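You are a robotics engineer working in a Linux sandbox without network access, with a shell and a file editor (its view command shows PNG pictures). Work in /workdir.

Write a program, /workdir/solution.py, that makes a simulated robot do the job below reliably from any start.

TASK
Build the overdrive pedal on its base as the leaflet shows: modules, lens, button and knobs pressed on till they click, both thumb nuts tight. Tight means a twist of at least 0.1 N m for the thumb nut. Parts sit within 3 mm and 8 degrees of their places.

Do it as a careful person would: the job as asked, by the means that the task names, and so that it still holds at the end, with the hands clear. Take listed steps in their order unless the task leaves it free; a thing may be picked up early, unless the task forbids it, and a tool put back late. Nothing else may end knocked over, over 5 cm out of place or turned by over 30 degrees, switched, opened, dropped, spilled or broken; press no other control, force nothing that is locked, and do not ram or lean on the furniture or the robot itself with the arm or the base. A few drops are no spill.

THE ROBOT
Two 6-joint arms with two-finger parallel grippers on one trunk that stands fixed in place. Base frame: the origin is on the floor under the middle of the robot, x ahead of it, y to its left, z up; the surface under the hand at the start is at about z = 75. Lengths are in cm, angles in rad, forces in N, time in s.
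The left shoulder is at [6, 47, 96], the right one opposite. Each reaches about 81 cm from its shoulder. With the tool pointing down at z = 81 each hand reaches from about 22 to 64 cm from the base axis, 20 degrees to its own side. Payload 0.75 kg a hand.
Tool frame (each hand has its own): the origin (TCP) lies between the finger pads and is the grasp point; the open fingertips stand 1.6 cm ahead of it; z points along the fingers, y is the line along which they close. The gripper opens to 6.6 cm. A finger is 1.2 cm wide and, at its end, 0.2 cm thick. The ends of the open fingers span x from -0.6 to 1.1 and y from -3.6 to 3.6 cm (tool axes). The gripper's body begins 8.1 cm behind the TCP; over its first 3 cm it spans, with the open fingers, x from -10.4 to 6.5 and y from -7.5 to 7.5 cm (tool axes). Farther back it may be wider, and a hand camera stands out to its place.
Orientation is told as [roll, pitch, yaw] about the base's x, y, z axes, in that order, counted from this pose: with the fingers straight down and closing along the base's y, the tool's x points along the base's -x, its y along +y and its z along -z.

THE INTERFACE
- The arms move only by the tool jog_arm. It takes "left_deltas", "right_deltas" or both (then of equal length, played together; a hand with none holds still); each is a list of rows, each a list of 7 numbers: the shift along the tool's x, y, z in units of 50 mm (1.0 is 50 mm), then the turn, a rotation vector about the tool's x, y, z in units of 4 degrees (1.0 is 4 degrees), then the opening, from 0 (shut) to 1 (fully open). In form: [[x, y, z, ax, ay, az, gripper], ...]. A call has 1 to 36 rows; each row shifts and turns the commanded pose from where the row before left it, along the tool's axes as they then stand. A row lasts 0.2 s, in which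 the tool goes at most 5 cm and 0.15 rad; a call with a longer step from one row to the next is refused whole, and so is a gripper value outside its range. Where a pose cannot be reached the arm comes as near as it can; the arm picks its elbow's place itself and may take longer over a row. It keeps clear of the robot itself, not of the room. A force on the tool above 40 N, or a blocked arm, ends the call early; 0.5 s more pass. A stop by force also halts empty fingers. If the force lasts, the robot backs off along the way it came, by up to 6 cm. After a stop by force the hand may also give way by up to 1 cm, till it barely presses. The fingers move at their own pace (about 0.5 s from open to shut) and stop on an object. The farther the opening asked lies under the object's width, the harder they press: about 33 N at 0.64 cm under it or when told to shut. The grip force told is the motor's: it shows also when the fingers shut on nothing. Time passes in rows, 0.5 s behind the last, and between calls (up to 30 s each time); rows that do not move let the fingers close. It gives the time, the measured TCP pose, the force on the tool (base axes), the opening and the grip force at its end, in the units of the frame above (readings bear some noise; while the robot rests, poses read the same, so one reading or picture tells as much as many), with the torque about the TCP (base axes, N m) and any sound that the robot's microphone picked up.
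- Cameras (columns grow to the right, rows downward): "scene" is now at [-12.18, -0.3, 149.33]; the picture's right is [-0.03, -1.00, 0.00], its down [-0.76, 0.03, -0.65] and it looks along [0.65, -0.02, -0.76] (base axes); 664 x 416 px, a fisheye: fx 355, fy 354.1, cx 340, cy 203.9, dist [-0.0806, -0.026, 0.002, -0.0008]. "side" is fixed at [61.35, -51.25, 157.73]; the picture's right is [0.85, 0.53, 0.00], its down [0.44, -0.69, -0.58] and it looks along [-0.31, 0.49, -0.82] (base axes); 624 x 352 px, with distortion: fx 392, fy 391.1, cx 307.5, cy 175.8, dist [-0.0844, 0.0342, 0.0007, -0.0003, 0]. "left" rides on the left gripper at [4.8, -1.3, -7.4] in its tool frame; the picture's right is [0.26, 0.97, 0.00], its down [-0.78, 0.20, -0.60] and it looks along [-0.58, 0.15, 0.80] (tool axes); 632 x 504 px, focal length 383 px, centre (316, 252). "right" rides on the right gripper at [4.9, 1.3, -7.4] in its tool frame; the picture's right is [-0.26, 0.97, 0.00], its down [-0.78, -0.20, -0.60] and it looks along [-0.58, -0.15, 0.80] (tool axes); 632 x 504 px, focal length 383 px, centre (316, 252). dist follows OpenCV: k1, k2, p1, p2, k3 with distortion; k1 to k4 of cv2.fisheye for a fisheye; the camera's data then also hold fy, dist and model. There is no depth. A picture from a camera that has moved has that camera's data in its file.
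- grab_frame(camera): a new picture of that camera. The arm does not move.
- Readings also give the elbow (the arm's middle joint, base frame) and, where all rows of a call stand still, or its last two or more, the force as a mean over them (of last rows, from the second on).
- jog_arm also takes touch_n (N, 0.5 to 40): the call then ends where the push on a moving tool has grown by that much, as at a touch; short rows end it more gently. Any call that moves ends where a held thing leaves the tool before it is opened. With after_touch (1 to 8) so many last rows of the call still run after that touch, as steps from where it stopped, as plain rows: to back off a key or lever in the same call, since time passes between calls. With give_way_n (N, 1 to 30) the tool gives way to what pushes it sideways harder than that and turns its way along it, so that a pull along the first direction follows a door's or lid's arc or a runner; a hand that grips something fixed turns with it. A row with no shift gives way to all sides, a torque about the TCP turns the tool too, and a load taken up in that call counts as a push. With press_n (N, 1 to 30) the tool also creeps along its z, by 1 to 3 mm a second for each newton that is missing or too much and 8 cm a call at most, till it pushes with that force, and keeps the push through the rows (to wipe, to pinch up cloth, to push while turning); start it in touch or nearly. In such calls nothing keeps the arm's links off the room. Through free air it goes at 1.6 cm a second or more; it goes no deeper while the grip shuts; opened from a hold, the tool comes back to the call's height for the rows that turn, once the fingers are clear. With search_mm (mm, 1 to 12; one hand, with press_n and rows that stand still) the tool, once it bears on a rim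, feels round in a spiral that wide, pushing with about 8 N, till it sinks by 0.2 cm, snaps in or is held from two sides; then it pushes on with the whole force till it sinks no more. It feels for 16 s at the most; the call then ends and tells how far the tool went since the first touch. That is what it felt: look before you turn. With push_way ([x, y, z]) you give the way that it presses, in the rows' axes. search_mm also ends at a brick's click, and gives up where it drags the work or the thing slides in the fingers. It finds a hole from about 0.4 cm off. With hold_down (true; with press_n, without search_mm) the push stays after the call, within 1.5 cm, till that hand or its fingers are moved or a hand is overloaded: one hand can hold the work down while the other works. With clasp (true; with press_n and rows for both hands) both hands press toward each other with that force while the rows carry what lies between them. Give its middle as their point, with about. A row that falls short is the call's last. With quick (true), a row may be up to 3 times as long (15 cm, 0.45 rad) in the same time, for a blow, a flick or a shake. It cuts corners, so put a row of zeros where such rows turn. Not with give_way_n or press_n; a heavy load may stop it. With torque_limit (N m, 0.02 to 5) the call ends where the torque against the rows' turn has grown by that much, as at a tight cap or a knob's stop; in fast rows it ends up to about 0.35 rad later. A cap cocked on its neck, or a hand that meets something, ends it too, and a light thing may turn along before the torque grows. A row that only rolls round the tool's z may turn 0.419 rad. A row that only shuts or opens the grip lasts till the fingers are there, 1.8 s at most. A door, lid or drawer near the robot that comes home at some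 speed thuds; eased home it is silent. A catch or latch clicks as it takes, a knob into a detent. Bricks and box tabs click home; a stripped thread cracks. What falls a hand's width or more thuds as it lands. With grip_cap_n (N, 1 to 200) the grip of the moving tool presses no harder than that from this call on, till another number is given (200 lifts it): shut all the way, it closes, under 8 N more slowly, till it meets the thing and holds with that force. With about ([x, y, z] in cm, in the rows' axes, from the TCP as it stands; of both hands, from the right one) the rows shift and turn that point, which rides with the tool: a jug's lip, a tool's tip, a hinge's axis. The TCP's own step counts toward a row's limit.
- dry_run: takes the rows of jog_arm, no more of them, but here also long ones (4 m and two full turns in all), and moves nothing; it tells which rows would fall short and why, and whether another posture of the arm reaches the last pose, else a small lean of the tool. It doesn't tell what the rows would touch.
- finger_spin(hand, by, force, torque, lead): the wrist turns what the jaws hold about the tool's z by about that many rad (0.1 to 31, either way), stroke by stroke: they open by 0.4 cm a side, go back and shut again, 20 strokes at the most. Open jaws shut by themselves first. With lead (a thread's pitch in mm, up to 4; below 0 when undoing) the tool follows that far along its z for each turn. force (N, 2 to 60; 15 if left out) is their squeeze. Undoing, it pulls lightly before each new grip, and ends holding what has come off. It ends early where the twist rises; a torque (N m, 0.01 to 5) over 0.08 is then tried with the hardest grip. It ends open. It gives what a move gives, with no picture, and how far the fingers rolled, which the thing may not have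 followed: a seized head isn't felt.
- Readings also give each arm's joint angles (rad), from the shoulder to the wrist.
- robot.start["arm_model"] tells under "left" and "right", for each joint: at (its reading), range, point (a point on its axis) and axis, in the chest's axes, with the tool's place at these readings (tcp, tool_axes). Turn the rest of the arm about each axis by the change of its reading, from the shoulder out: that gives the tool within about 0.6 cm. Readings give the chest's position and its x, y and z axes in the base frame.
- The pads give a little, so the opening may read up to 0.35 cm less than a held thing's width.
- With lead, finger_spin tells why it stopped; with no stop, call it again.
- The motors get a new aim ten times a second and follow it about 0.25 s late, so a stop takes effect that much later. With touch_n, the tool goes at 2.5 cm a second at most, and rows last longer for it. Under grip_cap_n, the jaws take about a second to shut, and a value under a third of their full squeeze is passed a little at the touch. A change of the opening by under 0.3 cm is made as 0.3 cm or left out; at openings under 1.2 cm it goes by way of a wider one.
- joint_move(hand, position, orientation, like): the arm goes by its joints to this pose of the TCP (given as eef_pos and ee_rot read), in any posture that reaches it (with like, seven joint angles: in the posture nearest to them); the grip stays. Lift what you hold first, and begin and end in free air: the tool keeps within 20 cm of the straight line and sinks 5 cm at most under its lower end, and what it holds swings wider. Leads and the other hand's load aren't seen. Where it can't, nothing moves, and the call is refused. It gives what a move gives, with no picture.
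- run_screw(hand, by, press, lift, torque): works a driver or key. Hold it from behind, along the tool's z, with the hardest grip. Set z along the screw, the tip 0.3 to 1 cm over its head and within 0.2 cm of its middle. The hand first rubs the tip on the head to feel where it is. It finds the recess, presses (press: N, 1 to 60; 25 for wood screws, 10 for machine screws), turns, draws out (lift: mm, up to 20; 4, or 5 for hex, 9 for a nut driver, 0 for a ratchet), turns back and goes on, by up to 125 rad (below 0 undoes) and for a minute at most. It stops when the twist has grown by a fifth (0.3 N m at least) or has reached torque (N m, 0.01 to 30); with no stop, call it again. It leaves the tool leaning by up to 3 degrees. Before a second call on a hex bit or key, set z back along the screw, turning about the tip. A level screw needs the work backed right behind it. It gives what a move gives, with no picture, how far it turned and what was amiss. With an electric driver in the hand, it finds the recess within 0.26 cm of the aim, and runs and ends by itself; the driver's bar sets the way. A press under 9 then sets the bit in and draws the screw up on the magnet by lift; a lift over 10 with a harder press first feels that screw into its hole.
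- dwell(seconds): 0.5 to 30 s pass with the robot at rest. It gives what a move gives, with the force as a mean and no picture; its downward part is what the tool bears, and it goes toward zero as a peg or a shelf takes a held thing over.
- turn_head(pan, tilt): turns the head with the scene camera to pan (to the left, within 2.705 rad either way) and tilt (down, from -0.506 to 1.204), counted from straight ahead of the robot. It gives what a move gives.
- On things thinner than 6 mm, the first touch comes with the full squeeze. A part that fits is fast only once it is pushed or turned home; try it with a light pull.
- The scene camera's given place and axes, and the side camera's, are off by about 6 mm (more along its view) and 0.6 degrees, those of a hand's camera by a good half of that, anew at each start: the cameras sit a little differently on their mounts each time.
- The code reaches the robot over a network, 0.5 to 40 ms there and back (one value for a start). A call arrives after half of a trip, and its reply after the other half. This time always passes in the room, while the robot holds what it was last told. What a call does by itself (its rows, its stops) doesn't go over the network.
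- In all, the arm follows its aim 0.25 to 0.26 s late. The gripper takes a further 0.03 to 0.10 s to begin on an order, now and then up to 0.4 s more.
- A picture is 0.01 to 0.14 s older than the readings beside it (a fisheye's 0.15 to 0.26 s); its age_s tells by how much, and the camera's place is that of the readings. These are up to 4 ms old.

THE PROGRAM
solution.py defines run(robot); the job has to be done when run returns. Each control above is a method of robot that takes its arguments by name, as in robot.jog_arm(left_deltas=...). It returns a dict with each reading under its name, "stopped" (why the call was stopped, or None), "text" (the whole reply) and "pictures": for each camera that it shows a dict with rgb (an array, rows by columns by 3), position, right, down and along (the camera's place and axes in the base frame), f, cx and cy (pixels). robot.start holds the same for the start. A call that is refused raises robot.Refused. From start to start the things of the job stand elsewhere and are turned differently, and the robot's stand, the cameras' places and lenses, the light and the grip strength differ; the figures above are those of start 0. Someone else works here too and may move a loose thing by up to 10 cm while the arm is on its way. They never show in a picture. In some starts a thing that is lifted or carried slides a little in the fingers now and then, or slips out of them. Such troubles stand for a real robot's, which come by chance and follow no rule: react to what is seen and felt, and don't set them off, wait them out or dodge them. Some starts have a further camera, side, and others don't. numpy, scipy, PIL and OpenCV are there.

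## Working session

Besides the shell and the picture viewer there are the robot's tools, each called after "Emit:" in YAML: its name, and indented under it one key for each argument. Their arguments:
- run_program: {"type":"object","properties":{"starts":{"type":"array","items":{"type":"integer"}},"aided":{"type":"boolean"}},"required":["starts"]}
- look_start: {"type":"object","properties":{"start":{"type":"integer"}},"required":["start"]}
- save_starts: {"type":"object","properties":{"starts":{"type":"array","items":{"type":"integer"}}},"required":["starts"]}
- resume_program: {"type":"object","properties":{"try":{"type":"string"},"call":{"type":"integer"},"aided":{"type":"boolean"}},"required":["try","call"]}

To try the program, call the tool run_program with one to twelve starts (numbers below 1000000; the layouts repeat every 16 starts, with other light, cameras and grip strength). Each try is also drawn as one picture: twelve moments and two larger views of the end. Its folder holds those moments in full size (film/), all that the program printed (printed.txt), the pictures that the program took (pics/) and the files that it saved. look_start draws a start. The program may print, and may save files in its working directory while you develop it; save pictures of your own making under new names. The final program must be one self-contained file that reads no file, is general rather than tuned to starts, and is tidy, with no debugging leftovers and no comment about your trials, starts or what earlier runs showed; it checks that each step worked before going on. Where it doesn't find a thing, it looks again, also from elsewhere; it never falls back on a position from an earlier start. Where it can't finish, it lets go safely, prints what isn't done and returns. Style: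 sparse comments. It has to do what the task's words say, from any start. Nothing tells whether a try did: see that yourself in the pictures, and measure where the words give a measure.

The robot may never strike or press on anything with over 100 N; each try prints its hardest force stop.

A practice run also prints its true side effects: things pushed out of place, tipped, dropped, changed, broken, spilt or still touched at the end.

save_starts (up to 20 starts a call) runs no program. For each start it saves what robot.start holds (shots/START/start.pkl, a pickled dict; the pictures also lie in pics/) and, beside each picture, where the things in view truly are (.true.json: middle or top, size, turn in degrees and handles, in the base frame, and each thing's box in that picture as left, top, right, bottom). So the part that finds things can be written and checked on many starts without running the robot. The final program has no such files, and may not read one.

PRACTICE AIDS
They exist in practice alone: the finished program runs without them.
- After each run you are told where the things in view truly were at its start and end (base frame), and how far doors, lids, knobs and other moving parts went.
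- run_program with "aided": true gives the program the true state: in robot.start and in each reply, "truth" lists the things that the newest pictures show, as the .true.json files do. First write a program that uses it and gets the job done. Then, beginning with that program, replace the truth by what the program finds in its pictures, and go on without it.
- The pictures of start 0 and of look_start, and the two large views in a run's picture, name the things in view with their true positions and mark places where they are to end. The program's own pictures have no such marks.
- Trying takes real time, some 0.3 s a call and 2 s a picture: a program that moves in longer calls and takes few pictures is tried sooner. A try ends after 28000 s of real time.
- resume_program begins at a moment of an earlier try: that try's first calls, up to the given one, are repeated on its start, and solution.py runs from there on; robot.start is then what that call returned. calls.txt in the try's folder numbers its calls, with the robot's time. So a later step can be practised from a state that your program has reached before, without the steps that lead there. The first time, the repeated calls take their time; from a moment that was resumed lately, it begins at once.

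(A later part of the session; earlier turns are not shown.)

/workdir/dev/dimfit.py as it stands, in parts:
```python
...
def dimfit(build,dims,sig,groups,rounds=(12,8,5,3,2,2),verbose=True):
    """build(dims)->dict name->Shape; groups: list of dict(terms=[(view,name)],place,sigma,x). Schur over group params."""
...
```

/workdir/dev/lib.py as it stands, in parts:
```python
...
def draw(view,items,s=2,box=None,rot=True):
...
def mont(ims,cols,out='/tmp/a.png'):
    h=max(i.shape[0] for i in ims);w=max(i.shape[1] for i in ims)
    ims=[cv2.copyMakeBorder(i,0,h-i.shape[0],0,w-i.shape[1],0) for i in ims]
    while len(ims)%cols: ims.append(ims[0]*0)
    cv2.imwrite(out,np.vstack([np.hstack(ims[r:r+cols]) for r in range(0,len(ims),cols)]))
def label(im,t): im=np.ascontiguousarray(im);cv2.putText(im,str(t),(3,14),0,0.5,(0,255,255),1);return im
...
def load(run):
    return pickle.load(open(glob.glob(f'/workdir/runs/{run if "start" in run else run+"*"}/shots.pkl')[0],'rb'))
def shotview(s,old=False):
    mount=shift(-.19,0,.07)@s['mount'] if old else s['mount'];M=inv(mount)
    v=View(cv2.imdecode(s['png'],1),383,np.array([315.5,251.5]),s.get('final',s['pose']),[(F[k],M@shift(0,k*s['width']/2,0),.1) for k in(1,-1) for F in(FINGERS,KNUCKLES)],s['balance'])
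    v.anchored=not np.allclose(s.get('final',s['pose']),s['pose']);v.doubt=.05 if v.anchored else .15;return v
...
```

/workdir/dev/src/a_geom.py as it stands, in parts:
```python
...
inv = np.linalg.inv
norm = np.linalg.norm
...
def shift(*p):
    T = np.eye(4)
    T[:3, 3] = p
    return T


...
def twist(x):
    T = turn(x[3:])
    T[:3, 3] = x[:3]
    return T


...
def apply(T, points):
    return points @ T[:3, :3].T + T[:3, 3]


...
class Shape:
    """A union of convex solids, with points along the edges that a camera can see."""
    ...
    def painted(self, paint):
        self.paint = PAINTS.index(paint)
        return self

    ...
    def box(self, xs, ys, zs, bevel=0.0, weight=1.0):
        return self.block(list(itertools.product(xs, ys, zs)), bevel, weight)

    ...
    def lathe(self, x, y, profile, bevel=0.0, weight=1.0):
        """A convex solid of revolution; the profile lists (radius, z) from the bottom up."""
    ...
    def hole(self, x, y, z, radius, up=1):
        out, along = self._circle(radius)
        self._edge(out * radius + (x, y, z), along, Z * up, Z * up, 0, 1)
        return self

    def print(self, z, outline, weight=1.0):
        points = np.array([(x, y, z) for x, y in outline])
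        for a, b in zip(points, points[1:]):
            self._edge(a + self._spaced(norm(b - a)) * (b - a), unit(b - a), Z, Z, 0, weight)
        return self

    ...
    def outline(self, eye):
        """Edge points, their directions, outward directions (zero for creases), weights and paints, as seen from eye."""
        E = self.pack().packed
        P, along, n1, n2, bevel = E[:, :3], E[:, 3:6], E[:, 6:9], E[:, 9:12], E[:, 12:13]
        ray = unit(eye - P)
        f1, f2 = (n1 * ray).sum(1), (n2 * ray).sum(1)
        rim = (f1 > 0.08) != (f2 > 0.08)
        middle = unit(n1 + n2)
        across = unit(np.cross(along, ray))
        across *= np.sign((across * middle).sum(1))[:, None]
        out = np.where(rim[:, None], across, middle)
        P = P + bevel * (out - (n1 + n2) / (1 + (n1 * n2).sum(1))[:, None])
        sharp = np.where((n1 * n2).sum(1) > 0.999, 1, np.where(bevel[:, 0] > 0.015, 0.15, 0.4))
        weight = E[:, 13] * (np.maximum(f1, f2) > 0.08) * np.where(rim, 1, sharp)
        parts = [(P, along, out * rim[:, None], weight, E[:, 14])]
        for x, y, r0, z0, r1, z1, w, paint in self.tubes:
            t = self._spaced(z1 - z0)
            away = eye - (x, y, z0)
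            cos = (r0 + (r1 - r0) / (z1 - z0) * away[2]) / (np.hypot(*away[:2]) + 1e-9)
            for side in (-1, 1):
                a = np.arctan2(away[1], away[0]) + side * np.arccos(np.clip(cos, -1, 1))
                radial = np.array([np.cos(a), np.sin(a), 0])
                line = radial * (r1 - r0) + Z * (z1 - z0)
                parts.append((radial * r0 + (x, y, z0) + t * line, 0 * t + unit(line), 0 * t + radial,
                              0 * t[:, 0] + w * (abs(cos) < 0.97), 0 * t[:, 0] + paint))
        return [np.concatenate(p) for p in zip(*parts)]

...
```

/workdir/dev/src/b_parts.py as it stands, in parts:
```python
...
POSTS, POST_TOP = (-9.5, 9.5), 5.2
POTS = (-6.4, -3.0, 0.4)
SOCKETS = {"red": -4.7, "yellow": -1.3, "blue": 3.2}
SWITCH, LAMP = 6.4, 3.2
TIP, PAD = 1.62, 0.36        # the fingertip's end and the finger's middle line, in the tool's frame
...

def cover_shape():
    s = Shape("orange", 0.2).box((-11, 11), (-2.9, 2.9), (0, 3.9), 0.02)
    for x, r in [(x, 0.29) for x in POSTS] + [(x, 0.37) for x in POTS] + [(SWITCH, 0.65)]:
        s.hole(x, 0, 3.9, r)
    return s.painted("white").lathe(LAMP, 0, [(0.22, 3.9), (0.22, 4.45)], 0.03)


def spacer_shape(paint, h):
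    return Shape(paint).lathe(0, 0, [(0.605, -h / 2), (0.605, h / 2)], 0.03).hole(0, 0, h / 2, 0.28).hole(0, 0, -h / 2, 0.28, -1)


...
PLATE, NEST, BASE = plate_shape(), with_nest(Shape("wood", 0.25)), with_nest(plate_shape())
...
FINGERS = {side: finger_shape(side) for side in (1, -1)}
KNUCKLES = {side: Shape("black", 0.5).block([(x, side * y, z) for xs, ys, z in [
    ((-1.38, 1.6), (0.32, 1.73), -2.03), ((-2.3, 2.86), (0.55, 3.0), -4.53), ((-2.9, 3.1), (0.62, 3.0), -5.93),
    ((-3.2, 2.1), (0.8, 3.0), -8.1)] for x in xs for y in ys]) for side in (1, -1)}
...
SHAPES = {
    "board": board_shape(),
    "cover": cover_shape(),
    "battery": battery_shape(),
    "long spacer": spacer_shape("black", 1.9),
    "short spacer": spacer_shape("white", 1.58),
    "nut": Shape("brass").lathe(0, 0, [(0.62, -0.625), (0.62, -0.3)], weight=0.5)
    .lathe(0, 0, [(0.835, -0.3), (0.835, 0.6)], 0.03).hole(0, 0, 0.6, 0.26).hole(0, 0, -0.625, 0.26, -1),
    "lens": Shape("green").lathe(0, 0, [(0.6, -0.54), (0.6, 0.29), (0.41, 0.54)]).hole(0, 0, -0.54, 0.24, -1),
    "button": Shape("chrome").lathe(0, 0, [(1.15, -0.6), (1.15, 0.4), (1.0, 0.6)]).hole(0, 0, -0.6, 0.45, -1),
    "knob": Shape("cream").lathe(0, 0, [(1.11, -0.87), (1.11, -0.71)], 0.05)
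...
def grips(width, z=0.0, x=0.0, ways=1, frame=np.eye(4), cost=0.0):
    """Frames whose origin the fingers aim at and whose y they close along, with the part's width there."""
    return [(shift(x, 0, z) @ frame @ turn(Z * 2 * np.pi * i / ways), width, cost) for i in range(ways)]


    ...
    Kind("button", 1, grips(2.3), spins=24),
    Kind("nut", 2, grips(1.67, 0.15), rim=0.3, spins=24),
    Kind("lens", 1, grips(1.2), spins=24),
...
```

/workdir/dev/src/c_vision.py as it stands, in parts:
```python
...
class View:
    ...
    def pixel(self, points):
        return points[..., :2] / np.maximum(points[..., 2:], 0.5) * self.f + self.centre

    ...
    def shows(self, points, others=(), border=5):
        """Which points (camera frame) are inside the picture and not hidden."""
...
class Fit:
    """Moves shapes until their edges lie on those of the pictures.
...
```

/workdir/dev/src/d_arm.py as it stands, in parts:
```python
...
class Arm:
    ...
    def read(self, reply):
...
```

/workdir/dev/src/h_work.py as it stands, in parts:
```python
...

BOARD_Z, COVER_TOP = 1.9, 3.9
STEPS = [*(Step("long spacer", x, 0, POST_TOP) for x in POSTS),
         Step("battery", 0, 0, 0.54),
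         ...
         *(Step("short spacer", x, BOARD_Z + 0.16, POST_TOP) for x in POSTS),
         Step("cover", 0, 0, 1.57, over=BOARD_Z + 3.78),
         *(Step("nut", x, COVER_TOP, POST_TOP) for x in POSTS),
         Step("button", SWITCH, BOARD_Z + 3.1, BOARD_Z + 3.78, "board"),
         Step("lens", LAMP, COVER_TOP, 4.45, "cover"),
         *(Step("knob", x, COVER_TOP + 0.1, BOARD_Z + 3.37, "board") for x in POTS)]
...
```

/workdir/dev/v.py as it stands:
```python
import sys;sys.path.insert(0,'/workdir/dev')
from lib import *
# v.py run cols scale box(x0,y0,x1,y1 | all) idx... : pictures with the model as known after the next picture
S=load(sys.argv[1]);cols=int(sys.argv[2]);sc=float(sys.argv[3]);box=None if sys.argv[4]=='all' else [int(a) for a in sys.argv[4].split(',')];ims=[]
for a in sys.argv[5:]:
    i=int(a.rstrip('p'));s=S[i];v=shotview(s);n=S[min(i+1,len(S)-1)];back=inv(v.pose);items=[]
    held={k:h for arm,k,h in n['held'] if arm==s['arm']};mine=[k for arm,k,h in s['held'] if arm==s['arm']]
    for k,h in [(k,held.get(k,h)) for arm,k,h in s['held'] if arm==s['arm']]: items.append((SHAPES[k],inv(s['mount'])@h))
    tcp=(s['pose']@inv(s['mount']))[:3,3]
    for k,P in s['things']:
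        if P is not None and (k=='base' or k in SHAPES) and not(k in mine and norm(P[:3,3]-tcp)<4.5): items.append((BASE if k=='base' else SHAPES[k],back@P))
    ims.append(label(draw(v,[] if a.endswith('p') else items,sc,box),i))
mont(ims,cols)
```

View /tmp/a.png

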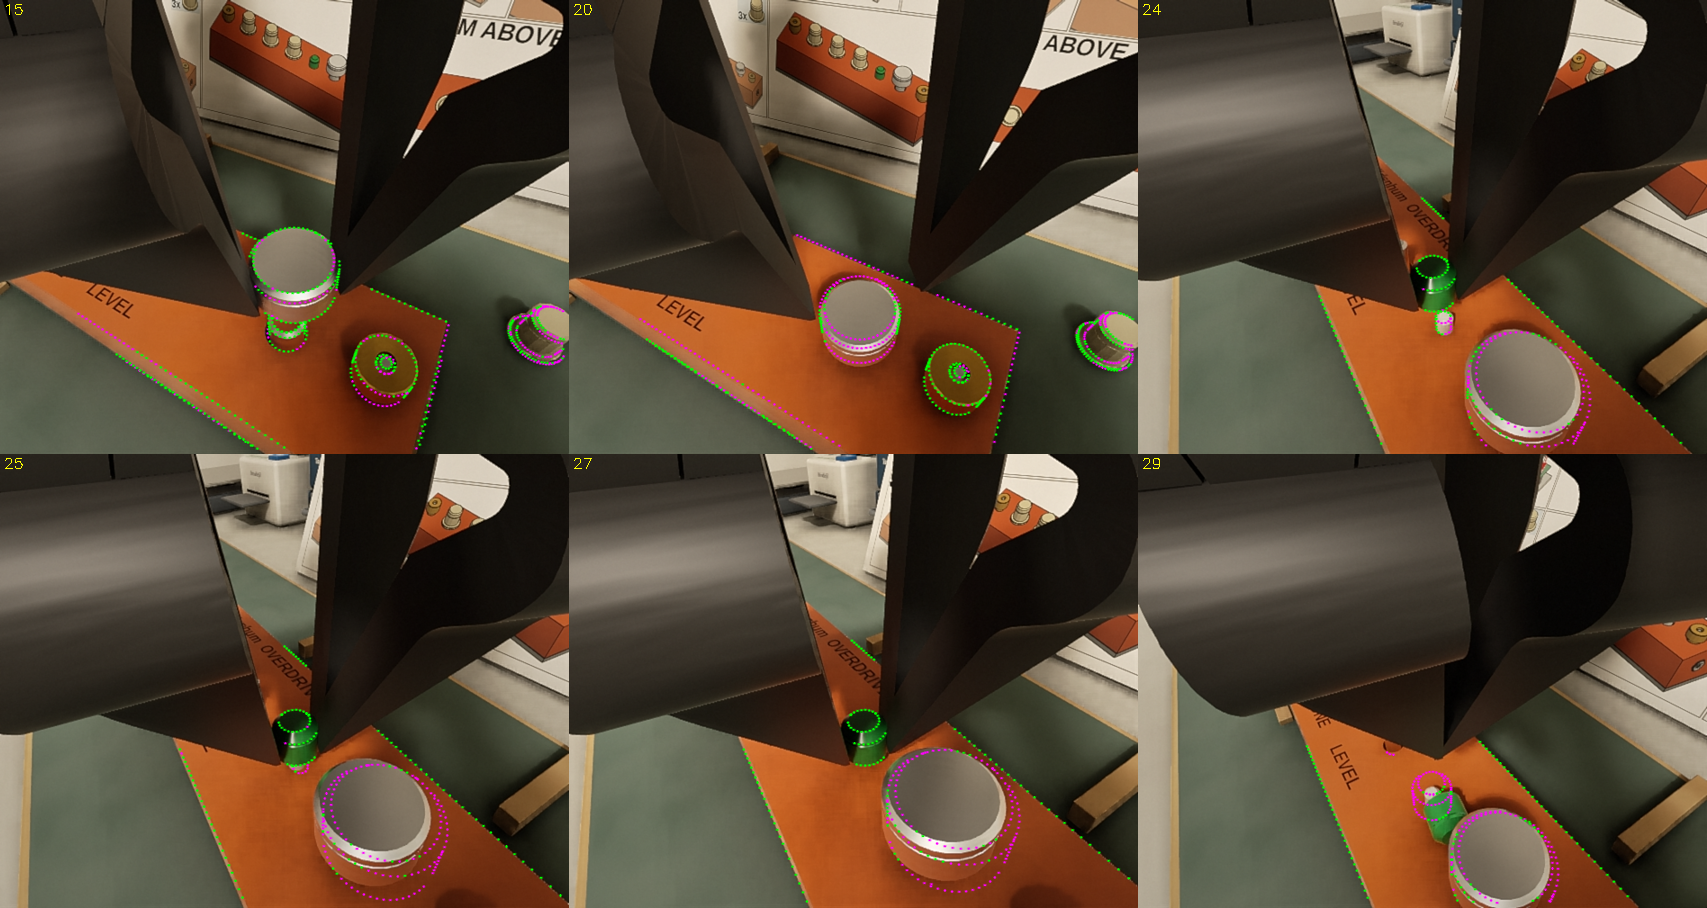

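```bash
cd /workdir
cat dev/dimfit.py; sed -n 1,40p dev/fit_board.py; python dev/v.py 032 2 2.2 120,30,480,330 24 25
```

```text
from lib import *
def dimfit(build,dims,sig,groups,rounds=(12,8,5,3,2,2),verbose=True):
    """build(dims)->dict name->Shape; groups: list of dict(terms=[(view,name)],place,sigma,x). Schur over group params."""
    keys=list(sig);d0=dict(dims);dims=dict(dims)
    for reach in rounds:
        S=build(dims);Sd=[build({**dims,k:dims[k]+1e-3}) if k!='zoom' else S for k in keys]
        H=np.diag([sig[k]**-2. for k in keys]);b=np.array([(d0[k]-dims[k])/sig[k]**2 for k in keys]);sup=[]
        for g in groups:
            for v,n in g['terms']: v.f=383*dims.get('zoom',1)
            F=Fit([(v,S[n]) for v,n in g['terms']],g['place'],g['sigma'],(reach,),g.get('x'));g['x']=F.x;g['fit']=F;sup+=F.support
            backs=[inv(T) for T in F.poses]
            chain=slope(lambda y:np.array([untwist(B@T) for B,T in zip(backs,g['place'](y))]),F.x)[1]
            n=len(F.x);A=np.zeros((n+len(keys),)*2);r=np.zeros(n+len(keys));A[:n,:n]=np.diag(np.array(g['sigma'])**-2.);r[:n]=-F.x/np.array(g['sigma'])**2
            for (v,nm),t,T,C in zip(g['terms'],F.traces,F.poses,chain):
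                if not len(t.uv): continue
                miss,J,trust=t.pull(T,max(.8,reach*.35));eye=inv(T)[:3,3];P0=S[nm].outline(eye)[0];Jd=np.zeros((len(miss),len(keys)))
                for i,k in enumerate(keys):
                    if k=='zoom': Jd[:,i]=((t.uv-v.centre)*t.normal).sum(1);continue
                    P1=Sd[i][nm].outline(eye)[0]
                    if len(P1)!=len(P0): continue
                    dP=(P1-P0)[t.index]/1e-3
                    if abs(dP).max()>20:
                        from scipy.spatial import cKDTree
                        dP=(P1[cKDTree(P1).query(P0[t.index])[1]]-P0[t.index])/1e-3;dP[abs(dP).max(1)>20]=0
                    Jd[:,i]=(J[:,:3]*dP).sum(1)
                JJ=np.c_[J@C,Jd];W=JJ.T*(t.weight*trust/.5);A+=W@JJ;r+=W@miss
            K=A[n:,:n]@inv(A[:n,:n]);H+=A[n:,n:]-K@A[:n,n:];b+=r[n:]-K@r[:n];g['K']=K
        st=inv(H)@b
        for g in groups: g['x']=g['x']-g['K'].T@st
        for k,s in zip(keys,st): dims[k]+=s
        if verbose: print(reach,'support',np.mean(sup).round(3),'step',abs(st).max().round(3))
    sd=np.sqrt(np.diag(inv(H)))
    print(' '.join(f'{k}={dims[k]:.3f}' +(f'(±{s:.2f})' if s>.012 else '') for k,s in zip(keys,sd)))
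    return dims
from dimfit import *
def build(d):
    s = Shape("green", 0.2).box((-10.3, 10.3), (-d['W'], d['W']), (0.16-d['t'], 0.16), 0.02)
    for x in POSTS: s.hole(x, 0, 0.16, d['hr'])
    s.painted("metal")
    for x in (d['p0'],d['p1'],d['p2']):
        s.lathe(x, 0, [(d['pr'], 0.16), (d['pr'], d['ph'])], 0.04, 0.6).lathe(x, 0, [(d['sr'], d['ph']), (d['sr'], d['sh']-d['sc']), (d['st'], d['sh'])])
    s.lathe(d['sw'], 0, [(d['br'], d['bh0']), (d['br'], d['bh1']-d['bc']),(d['br']-d['bc'],d['bh1'])]).lathe(d['sw'], 0, [(d['ur'], d['bh1']), (d['ur'], d['uh']-d['uc']), (d['ut'], d['uh'])])
    s.painted("blue").box((d['sw'] - d['bw'], d['sw'] + d['bw']), (-d['bw'], d['bw']), (0.16, d['bh0']), 0.04)
    for paint in SOCKETS:
        s.painted(paint);x=d[paint]
        for xs, ys in zip(both(d['xi'], d['xo']), both(d['yi'], d['yo'])):
            s.box(np.add(xs, x), (-d['yo'], d['yo']), (0.16, d['kh']), 0.02).box((x - d['xi'], x + d['xi']), ys, (0.16, d['kh']), 0.02)
    return dict(board=s)
dims=dict(W=2.29,t=.16,hr=.28,p0=-6.4,p1=-3,p2=.4,pr=.8,ph=.94,sr=.28,sh=3.37,sc=.08,st=.2,sw=6.4,br=.57,bh0=1.52,bh1=2.99,bc=.07,ur=.43,uh=3.76,uc=.08,ut=.36,bw=.9,red=-4.7,yellow=-1.3,blue=3.2,xi=.64,xo=.84,yi=1.05,yo=1.25,kh=.48,zoom=1.)
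groups=[]
for run,idx in (('023',range(17,35)),('025',(11,12,13)),('026',(0,1,2,5,13,14,15,26,34,35,36,39)),('027',range(24)),('021',range(4,28))):
    S=load(run)
    for i in idx:
        s=S[i];v=shotview(s);back=inv(v.pose)
        held={k:h for a,k,h in s['held'] if a==s['arm']}
        v.screens+=[(SHAPES[k],inv(s['mount'])@h,0.05) for k,h in held.items() if k!='board']
        v.screens+=[(SHAPES[k],back@P,0.05) for k,P in s['things'] if 'module' in k and P is not None and k not in held]
        v.screens+=[(sh,back@s['other'][0]@shift(0,k*s['other'][1]/2,0),.3) for k in(1,-1) for sh in(FINGERS[k],KNUCKLES[k])]
        P=[P for k,P in (s if run!='021' else S[50])['things'] if k=='board'][0]
        T=back@P
        g=dict(terms=[(v,'board')],place=lambda x,T=T:[T@twist(x)],sigma=[.2]*3+[.02]*3,i=i,run=run)
        F=Fit([(v,SHAPES['board'])],g['place'],g['sigma'],(8,4,3));g['x']=F.x
        if F.support[0]>.65 and F.seen[0]>150: groups.append(g);g['s0']=F.support[0]
print(len(groups),np.mean([g['s0'] for g in groups]))
sig={k:.05 for k in dims};sig['zoom']=.001;sig['sw']=sig['p0']=.002
dims=dimfit(build,dims,sig,groups,(3,3,2,2,2))
```

View /tmp/a.png

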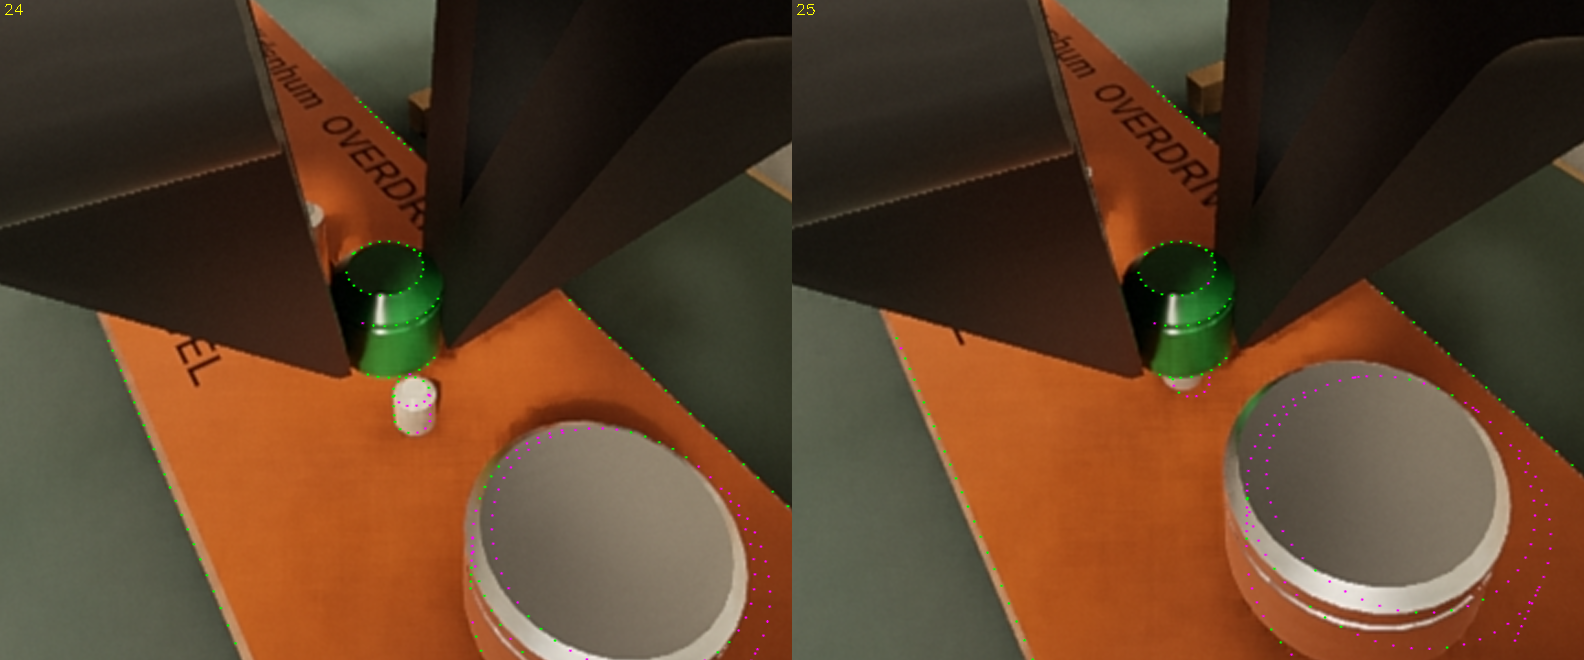

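```bash
cd /workdir; cat > dev/fit_cover.py <<'E'
from dimfit import *
def build(d):
    s = Shape("orange", 0.2).box((-d['L'], d['L']), (-d['W'], d['W']), (d['z0'], d['H']), d['bev'])
    for x, r in [(x, d['hp']) for x in POSTS] + [(x, d['hs']) for x in POTS] + [(SWITCH, d['hb'])]:
        s.hole(x, 0, d['H'], r)
    s.painted("white").lathe(d['lamp'], 0, [(d['pr'], d['H']), (d['pr'], d['ph']-d['pc']), (d['pr']-d['pc'], d['ph'])])
    out=dict(cover=s,board=SHAPES['board'],plate=PLATE,nest=NEST)
    out['button']=Shape("chrome").lathe(SWITCH, 0, [(d['br'], d['b0']), (d['br'], d['b1']), (d['bt'], d['b2'])])
    for i,x in enumerate(POSTS):
        out[f'nut{i}']=Shape("brass").lathe(x, 0, [(0.62, d['H']), (0.62, d['n0'])], weight=0.5).lathe(x, 0, [(d['nr'], d['n0']), (d['nr'], d['n1'])], 0.03).hole(x, 0, d['n1'], d['nh'])
    return out
dims=dict(L=11,W=2.9,z0=0.,H=3.9,bev=.1,hp=.29,hs=.37,hb=.65,lamp=3.2,pr=.26,ph=4.48,pc=.04,br=1.15,b0=4.9,b1=5.9,bt=1.,b2=6.1,n0=4.22,nr=.835,n1=5.13,nh=.26,zoom=1.)
groups=[];S0=build(dims)
for run,idx in (('028',range(0,16)),('029',range(4,16)),('031',(0,1,8)),('032',range(3,30))):
    S=load(run)
    for i in idx:
        s=S[i];v=shotview(s);back=inv(v.pose);base=s['things'][0][1]
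        held={k:h for a,k,h in s['held'] if a==s['arm']}
        if any(k=='cover' for a,k,h in s['held'] if a!=s['arm']) and i<14: continue
        v.screens+=[(SHAPES[k],inv(s['mount'])@h,0.05) for k,h in held.items() if k!='cover']
        v.screens+=[(sh,back@s['other'][0]@shift(0,k*s['other'][1]/2,0),.3) for k in(1,-1) for sh in(FINGERS[k],KNUCKLES[k])]
        if run=='028' and i<13:
            T=inv(s['mount'])@held['cover'] if held else back@[P for k,P in s['things'] if k=='cover'][0];names=['cover'];offs=[np.eye(4)]
        else:
            T=back@base;names=['cover','board','plate','nest'];offs=[np.eye(4),shift(0,0,1.9),np.eye(4),np.eye(4)]
            extra=['nut0']*(run=='032' or run=='031' and i>0)+['nut1']*(run=='032' and i>=11)+['button']*(run=='032' and i>=20)
            if run=='032' and i==29: v.screens+=[(SHAPES['button'],T@shift(4.4,0,4.3),0)]
            names+=extra;offs+=[np.eye(4)]*len(extra)
        n=len(names)
        def place(x,T=T,offs=offs): return [T@twist(x[:6])@shift(*x[6+2*j:8+2*j],0)@o for j,o in enumerate(offs)]
        g=dict(terms=[(v,k) for k in names],place=place,sigma=[.2]*3+[.02]*3+[.03]*(2*n),i=i,run=run)
        F=Fit([(v,S0[k]) for k in names],g['place'],g['sigma'],(10,6,4,3));g['x']=F.x
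        if sum(F.seen)>120 and np.average(F.support,weights=F.seen)>.6: groups.append(g)
print(len(groups))
sig={k:.08 for k in dims};sig['zoom']=.001;sig['L']=sig['W']=.03
dims=dimfit(build,dims,sig,groups,(4,3,3,2,2))
S1=build(dims);ims=[]
for g in groups:
    if (g['run'],g['i']) in (('028',2),('028',15),('032',20),('032',24),('032',3),('032',15)):
        ims.append(label(draw(g['terms'][0][0],[(S1[k],T) for (v,k),T in zip(g['terms'],g['fit'].poses)],1.2,(60,0,560,380)),g['i']))
mont(ims,3)
E
cd dev; time python fit_cover.py
```

```text
45
4 support 0.503 step 0.083
3 support 0.526 step 0.039
3 support 0.549 step 0.015
2 support 0.549 step 0.012
2 support 0.551 step 0.006
L=10.999 W=2.902 z0=0.016 H=3.960 bev=0.002 hp=0.319 hs=0.397 hb=0.682 lamp=3.258 pr=0.242 ph=4.551 pc=0.020 br=1.140 b0=4.914(±0.02) b1=5.951(±0.02) bt=1.016 b2=6.092(±0.02) n0=4.375(±0.02) nr=0.847 n1=5.238(±0.02) nh=0.279 zoom=0.999
real	0m24.576s
user	0m23.411s
sys	0m0.671s
```

View /tmp/a.png

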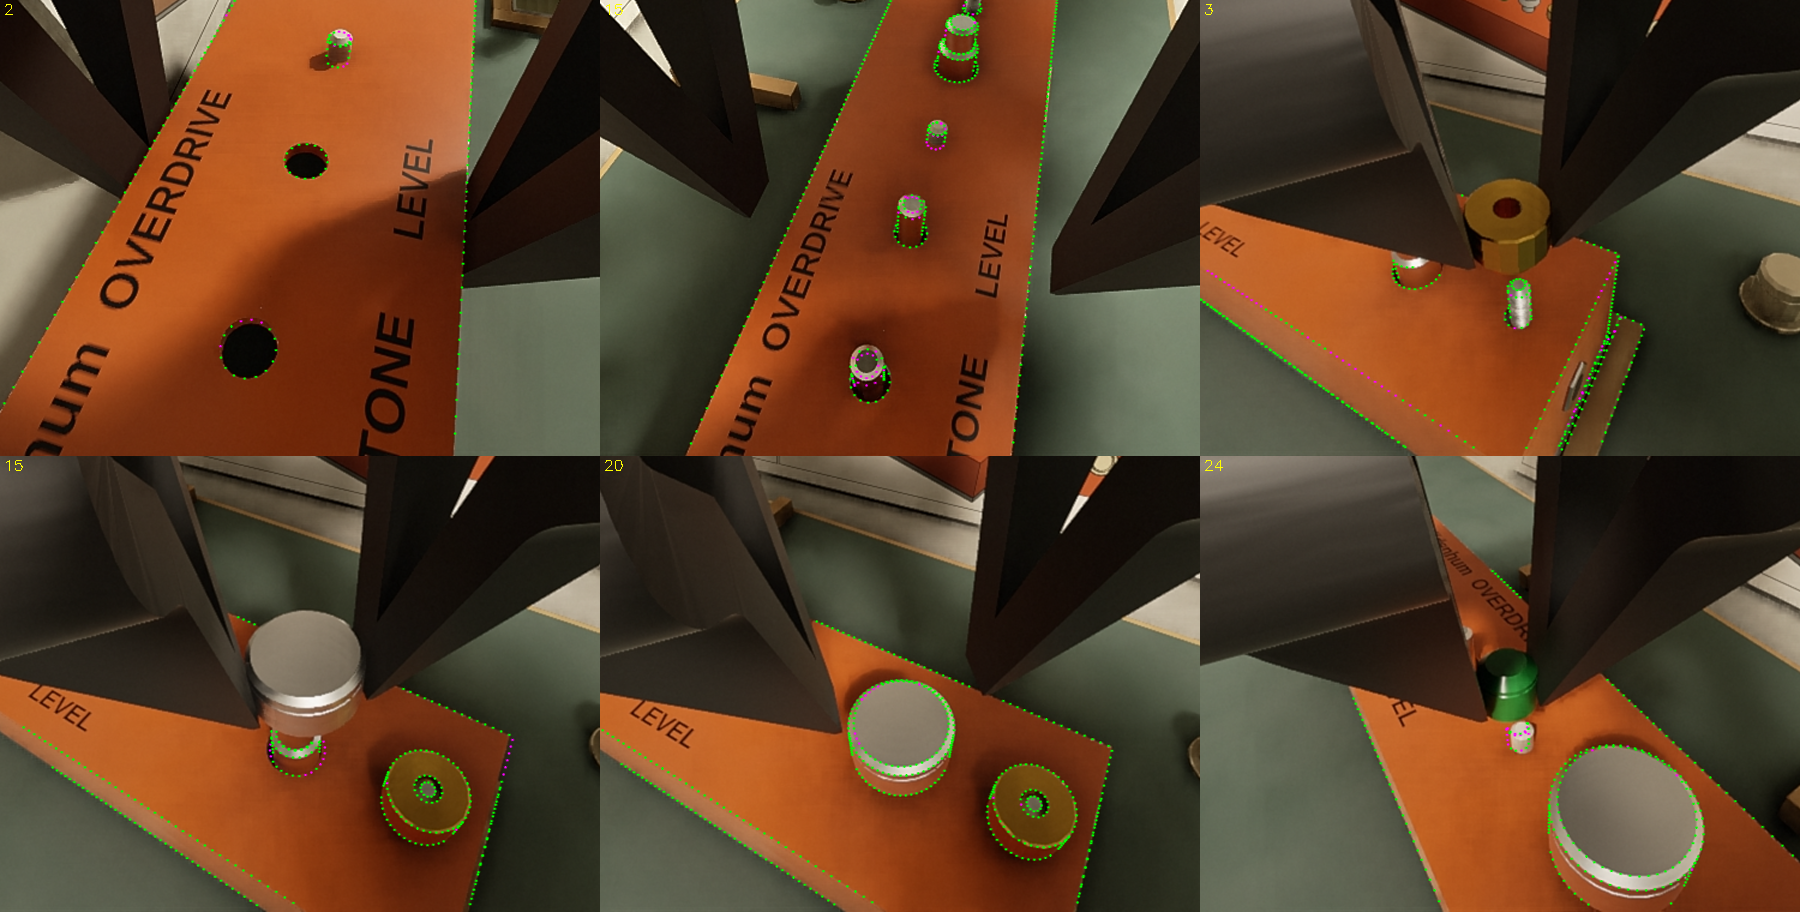

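```bash
cd /workdir; sed -i 's/rim = (f1 > 0.08) != (f2 > 0.08)/rim = (f1 > 0.01) != (f2 > 0.01)/; s/(np.maximum(f1, f2) > 0.08)/(np.maximum(f1, f2) > 0.01)/' dev/src/a_geom.py
cd dev; sed -i "s/dims=dict(L=11,.*/dims=dict(L=11,W=2.9,z0=0.,H=3.96,bev=.01,hp=.32,hs=.39,hb=.68,lamp=3.22,pr=.25,ph=4.55,pc=.04,br=1.14,b0=4.9,b1=5.95,bt=1.01,b2=6.1,n0=4.36,nr=.845,n1=5.23,nh=.28,zoom=1.)/; s/(d\['pr'\]-d\['pc'\], d\['ph'\])\])/(d['pr']-d['pc'], d['ph'])],weight=2)/" fit_cover.py
python - <<'E'
s=open('fit_cover.py').read()
a=s.index("S1=build(dims)")
s=s[:a]+'''S1=build(dims);ims=[]
for g in groups:
    v=g['terms'][0][0];T=g['fit'].poses[0];P=apply(T,np.array([[3.2,0,4.2]]))
    if v.shows(P)[0] and len(ims)<24:
        u=v.pixel(P)[0].astype(int);ims.append(label(draw(v,[(S1['cover'],T)],5,(u[0]-22,u[1]-22,u[0]+22,u[1]+22)),g['run']+' %d'%g['i']))
mont(ims,8)
'''
open('fit_cover.py','w').write(s)
E
python fit_cover.py
```

```text
46
4 support 0.538 step 0.03
3 support 0.542 step 0.017
3 support 0.543 step 0.016
2 support 0.545 step 0.014
2 support 0.545 step 0.022
L=11.010 W=2.910 z0=0.021 H=3.971 bev=0.006 hp=0.326 hs=0.409 hb=0.684 lamp=3.320 pr=0.240 ph=4.524 pc=0.004 br=1.143 b0=4.940(±0.02) b1=5.980(±0.02) bt=1.019 b2=6.119(±0.02) n0=4.410(±0.02) nr=0.846 n1=5.274(±0.02) nh=0.279 zoom=0.998
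```

View /tmp/a.png

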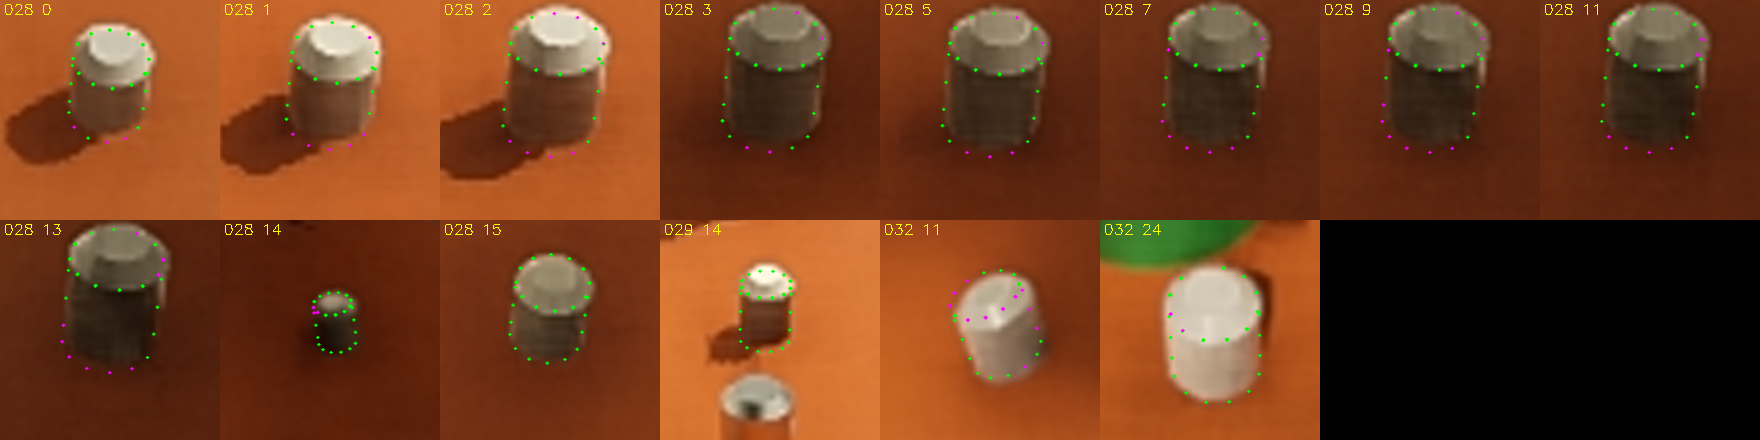

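```bash
cd /workdir/dev; sed -i "s/lamp=3.22,pr=.25,ph=4.55,pc=.04/lamp=3.38,pr=.25,ph=4.55,pc=.1/; s/bev=.01,/bev=.005,/; s/sig\['zoom'\]=.001;/sig['zoom']=.0001;sig['bev']=.001;sig['z0']=.01;/" fit_cover.py; python fit_cover.py
```

```text
46
4 support 0.544 step 0.017
3 support 0.546 step 0.014
3 support 0.547 step 0.01
2 support 0.547 step 0.009
2 support 0.547 step 0.005
L=11.009 W=2.907 z0=0.017 H=3.972 bev=0.005 hp=0.326 hs=0.409 hb=0.683 lamp=3.397 pr=0.252 ph=4.577 pc=0.098 br=1.149 b0=4.907(±0.02) b1=5.949(±0.02) bt=1.024 b2=6.088(±0.02) n0=4.411(±0.02) nr=0.846 n1=5.275(±0.02) nh=0.279 zoom=1.000
```

View /tmp/a.png

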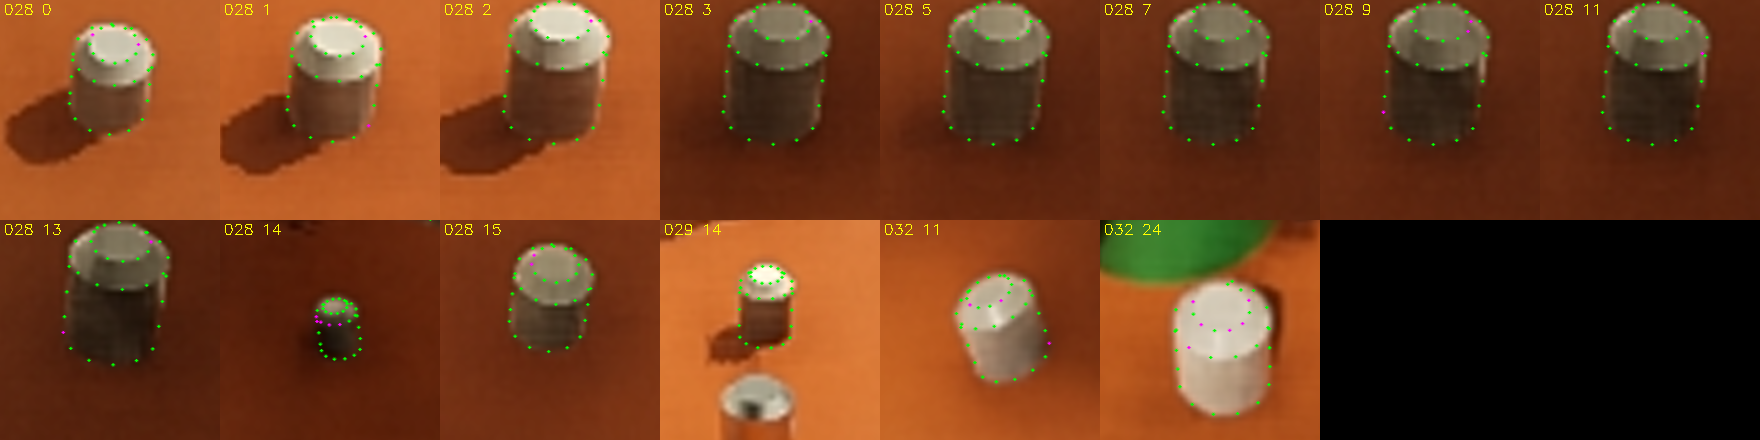

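```bash
cd /workdir; python - <<'E'
p='dev/src/b_parts.py';s=open(p).read()
s=s.replace('SWITCH, LAMP = 6.4, 3.2','SWITCH, LAMP = 6.4, 3.4\nBOARD_Z, COVER_TOP = 1.9, 3.96')
a=s.index('def cover_shape');b=s.index('def spacer_shape')
s=s[:a]+'''def cover_shape():
    s = Shape("orange", 0.2).box((-11, 11), (-2.9, 2.9), (0, COVER_TOP), 0.005)
    for x, r in [(x, 0.325) for x in POSTS] + [(x, 0.405) for x in POTS] + [(SWITCH, 0.68)]:
        s.hole(x, 0, COVER_TOP, r)
    return s.painted("white").lathe(LAMP, 0, [(0.25, COVER_TOP), (0.25, 4.47), (0.15, 4.57)], weight=2)


'''+s[b:]
s=s.replace('''lathe(0, 0, [(0.62, -0.625), (0.62, -0.3)], weight=0.5)
    .lathe(0, 0, [(0.835, -0.3), (0.835, 0.6)], 0.03).hole(0, 0, 0.6, 0.26).hole(0, 0, -0.625, 0.26, -1),''','''lathe(0, 0, [(0.62, -0.65), (0.62, -0.25)], weight=0.5)
    .lathe(0, 0, [(0.845, -0.25), (0.845, 0.65)], 0.03).hole(0, 0, 0.65, 0.28).hole(0, 0, -0.65, 0.28, -1),''')
s=s.replace('(1.15, 0.4), (1.0, 0.6)','(1.15, 0.45), (1.02, 0.6)').replace('grips(1.67, 0.15)','grips(1.67, 0.2)')
open(p,'w').write(s)
p='dev/src/h_work.py';s=open(p).read()
s=s.replace('BOARD_Z, COVER_TOP = 1.9, 3.9\n','').replace('BOARD_Z + 3.1, BOARD_Z + 3.78','BOARD_Z + 3.0, BOARD_Z + 3.78').replace('COVER_TOP, 4.45,','COVER_TOP, 4.57,').replace('0, 0, 1.57,','0, 0, 1.6,')
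open(p,'w').write(s)
E
cat > /tmp/m.py <<'E'
import sys;sys.path.insert(0,'/workdir/dev')
from lib import *
ims=[]
for run in ('024','025','026','027'):
    S=load(run)
    for i,s in enumerate(S):
        if any('module' in k for a,k,h in s['held']): continue
        v=shotview(s)
        for k,P in s['things']:
            if 'module' in k and P is not None:
                p=apply(inv(v.pose),P[None,:3,3])
                if norm(p)<12.3 and v.shows(p+np.array([[0,0,0],[.7,0,0],[-.7,0,0],[0,.7,0],[0,-.7,0]])).all():
                    u=v.pixel(p)[0].astype(int);t=min([t for t in s['truth'] if 'module' in t['name']] or [dict(centre=[0,0,0])],key=lambda t:norm(t['centre']-P[:3,3]))
                    im=draw(v,[],2,(u[0]-55,u[1]-55,u[0]+55,u[1]+55));im=np.uint8(np.clip((im/255.)**0.7*255,0,255))
                    ims.append(label(im,f"{run} {i} tilt {t.get('tilt')}"))
print(len(ims));mont(ims[:32],8)
E
python /tmp/m.py
```

```text
16
```

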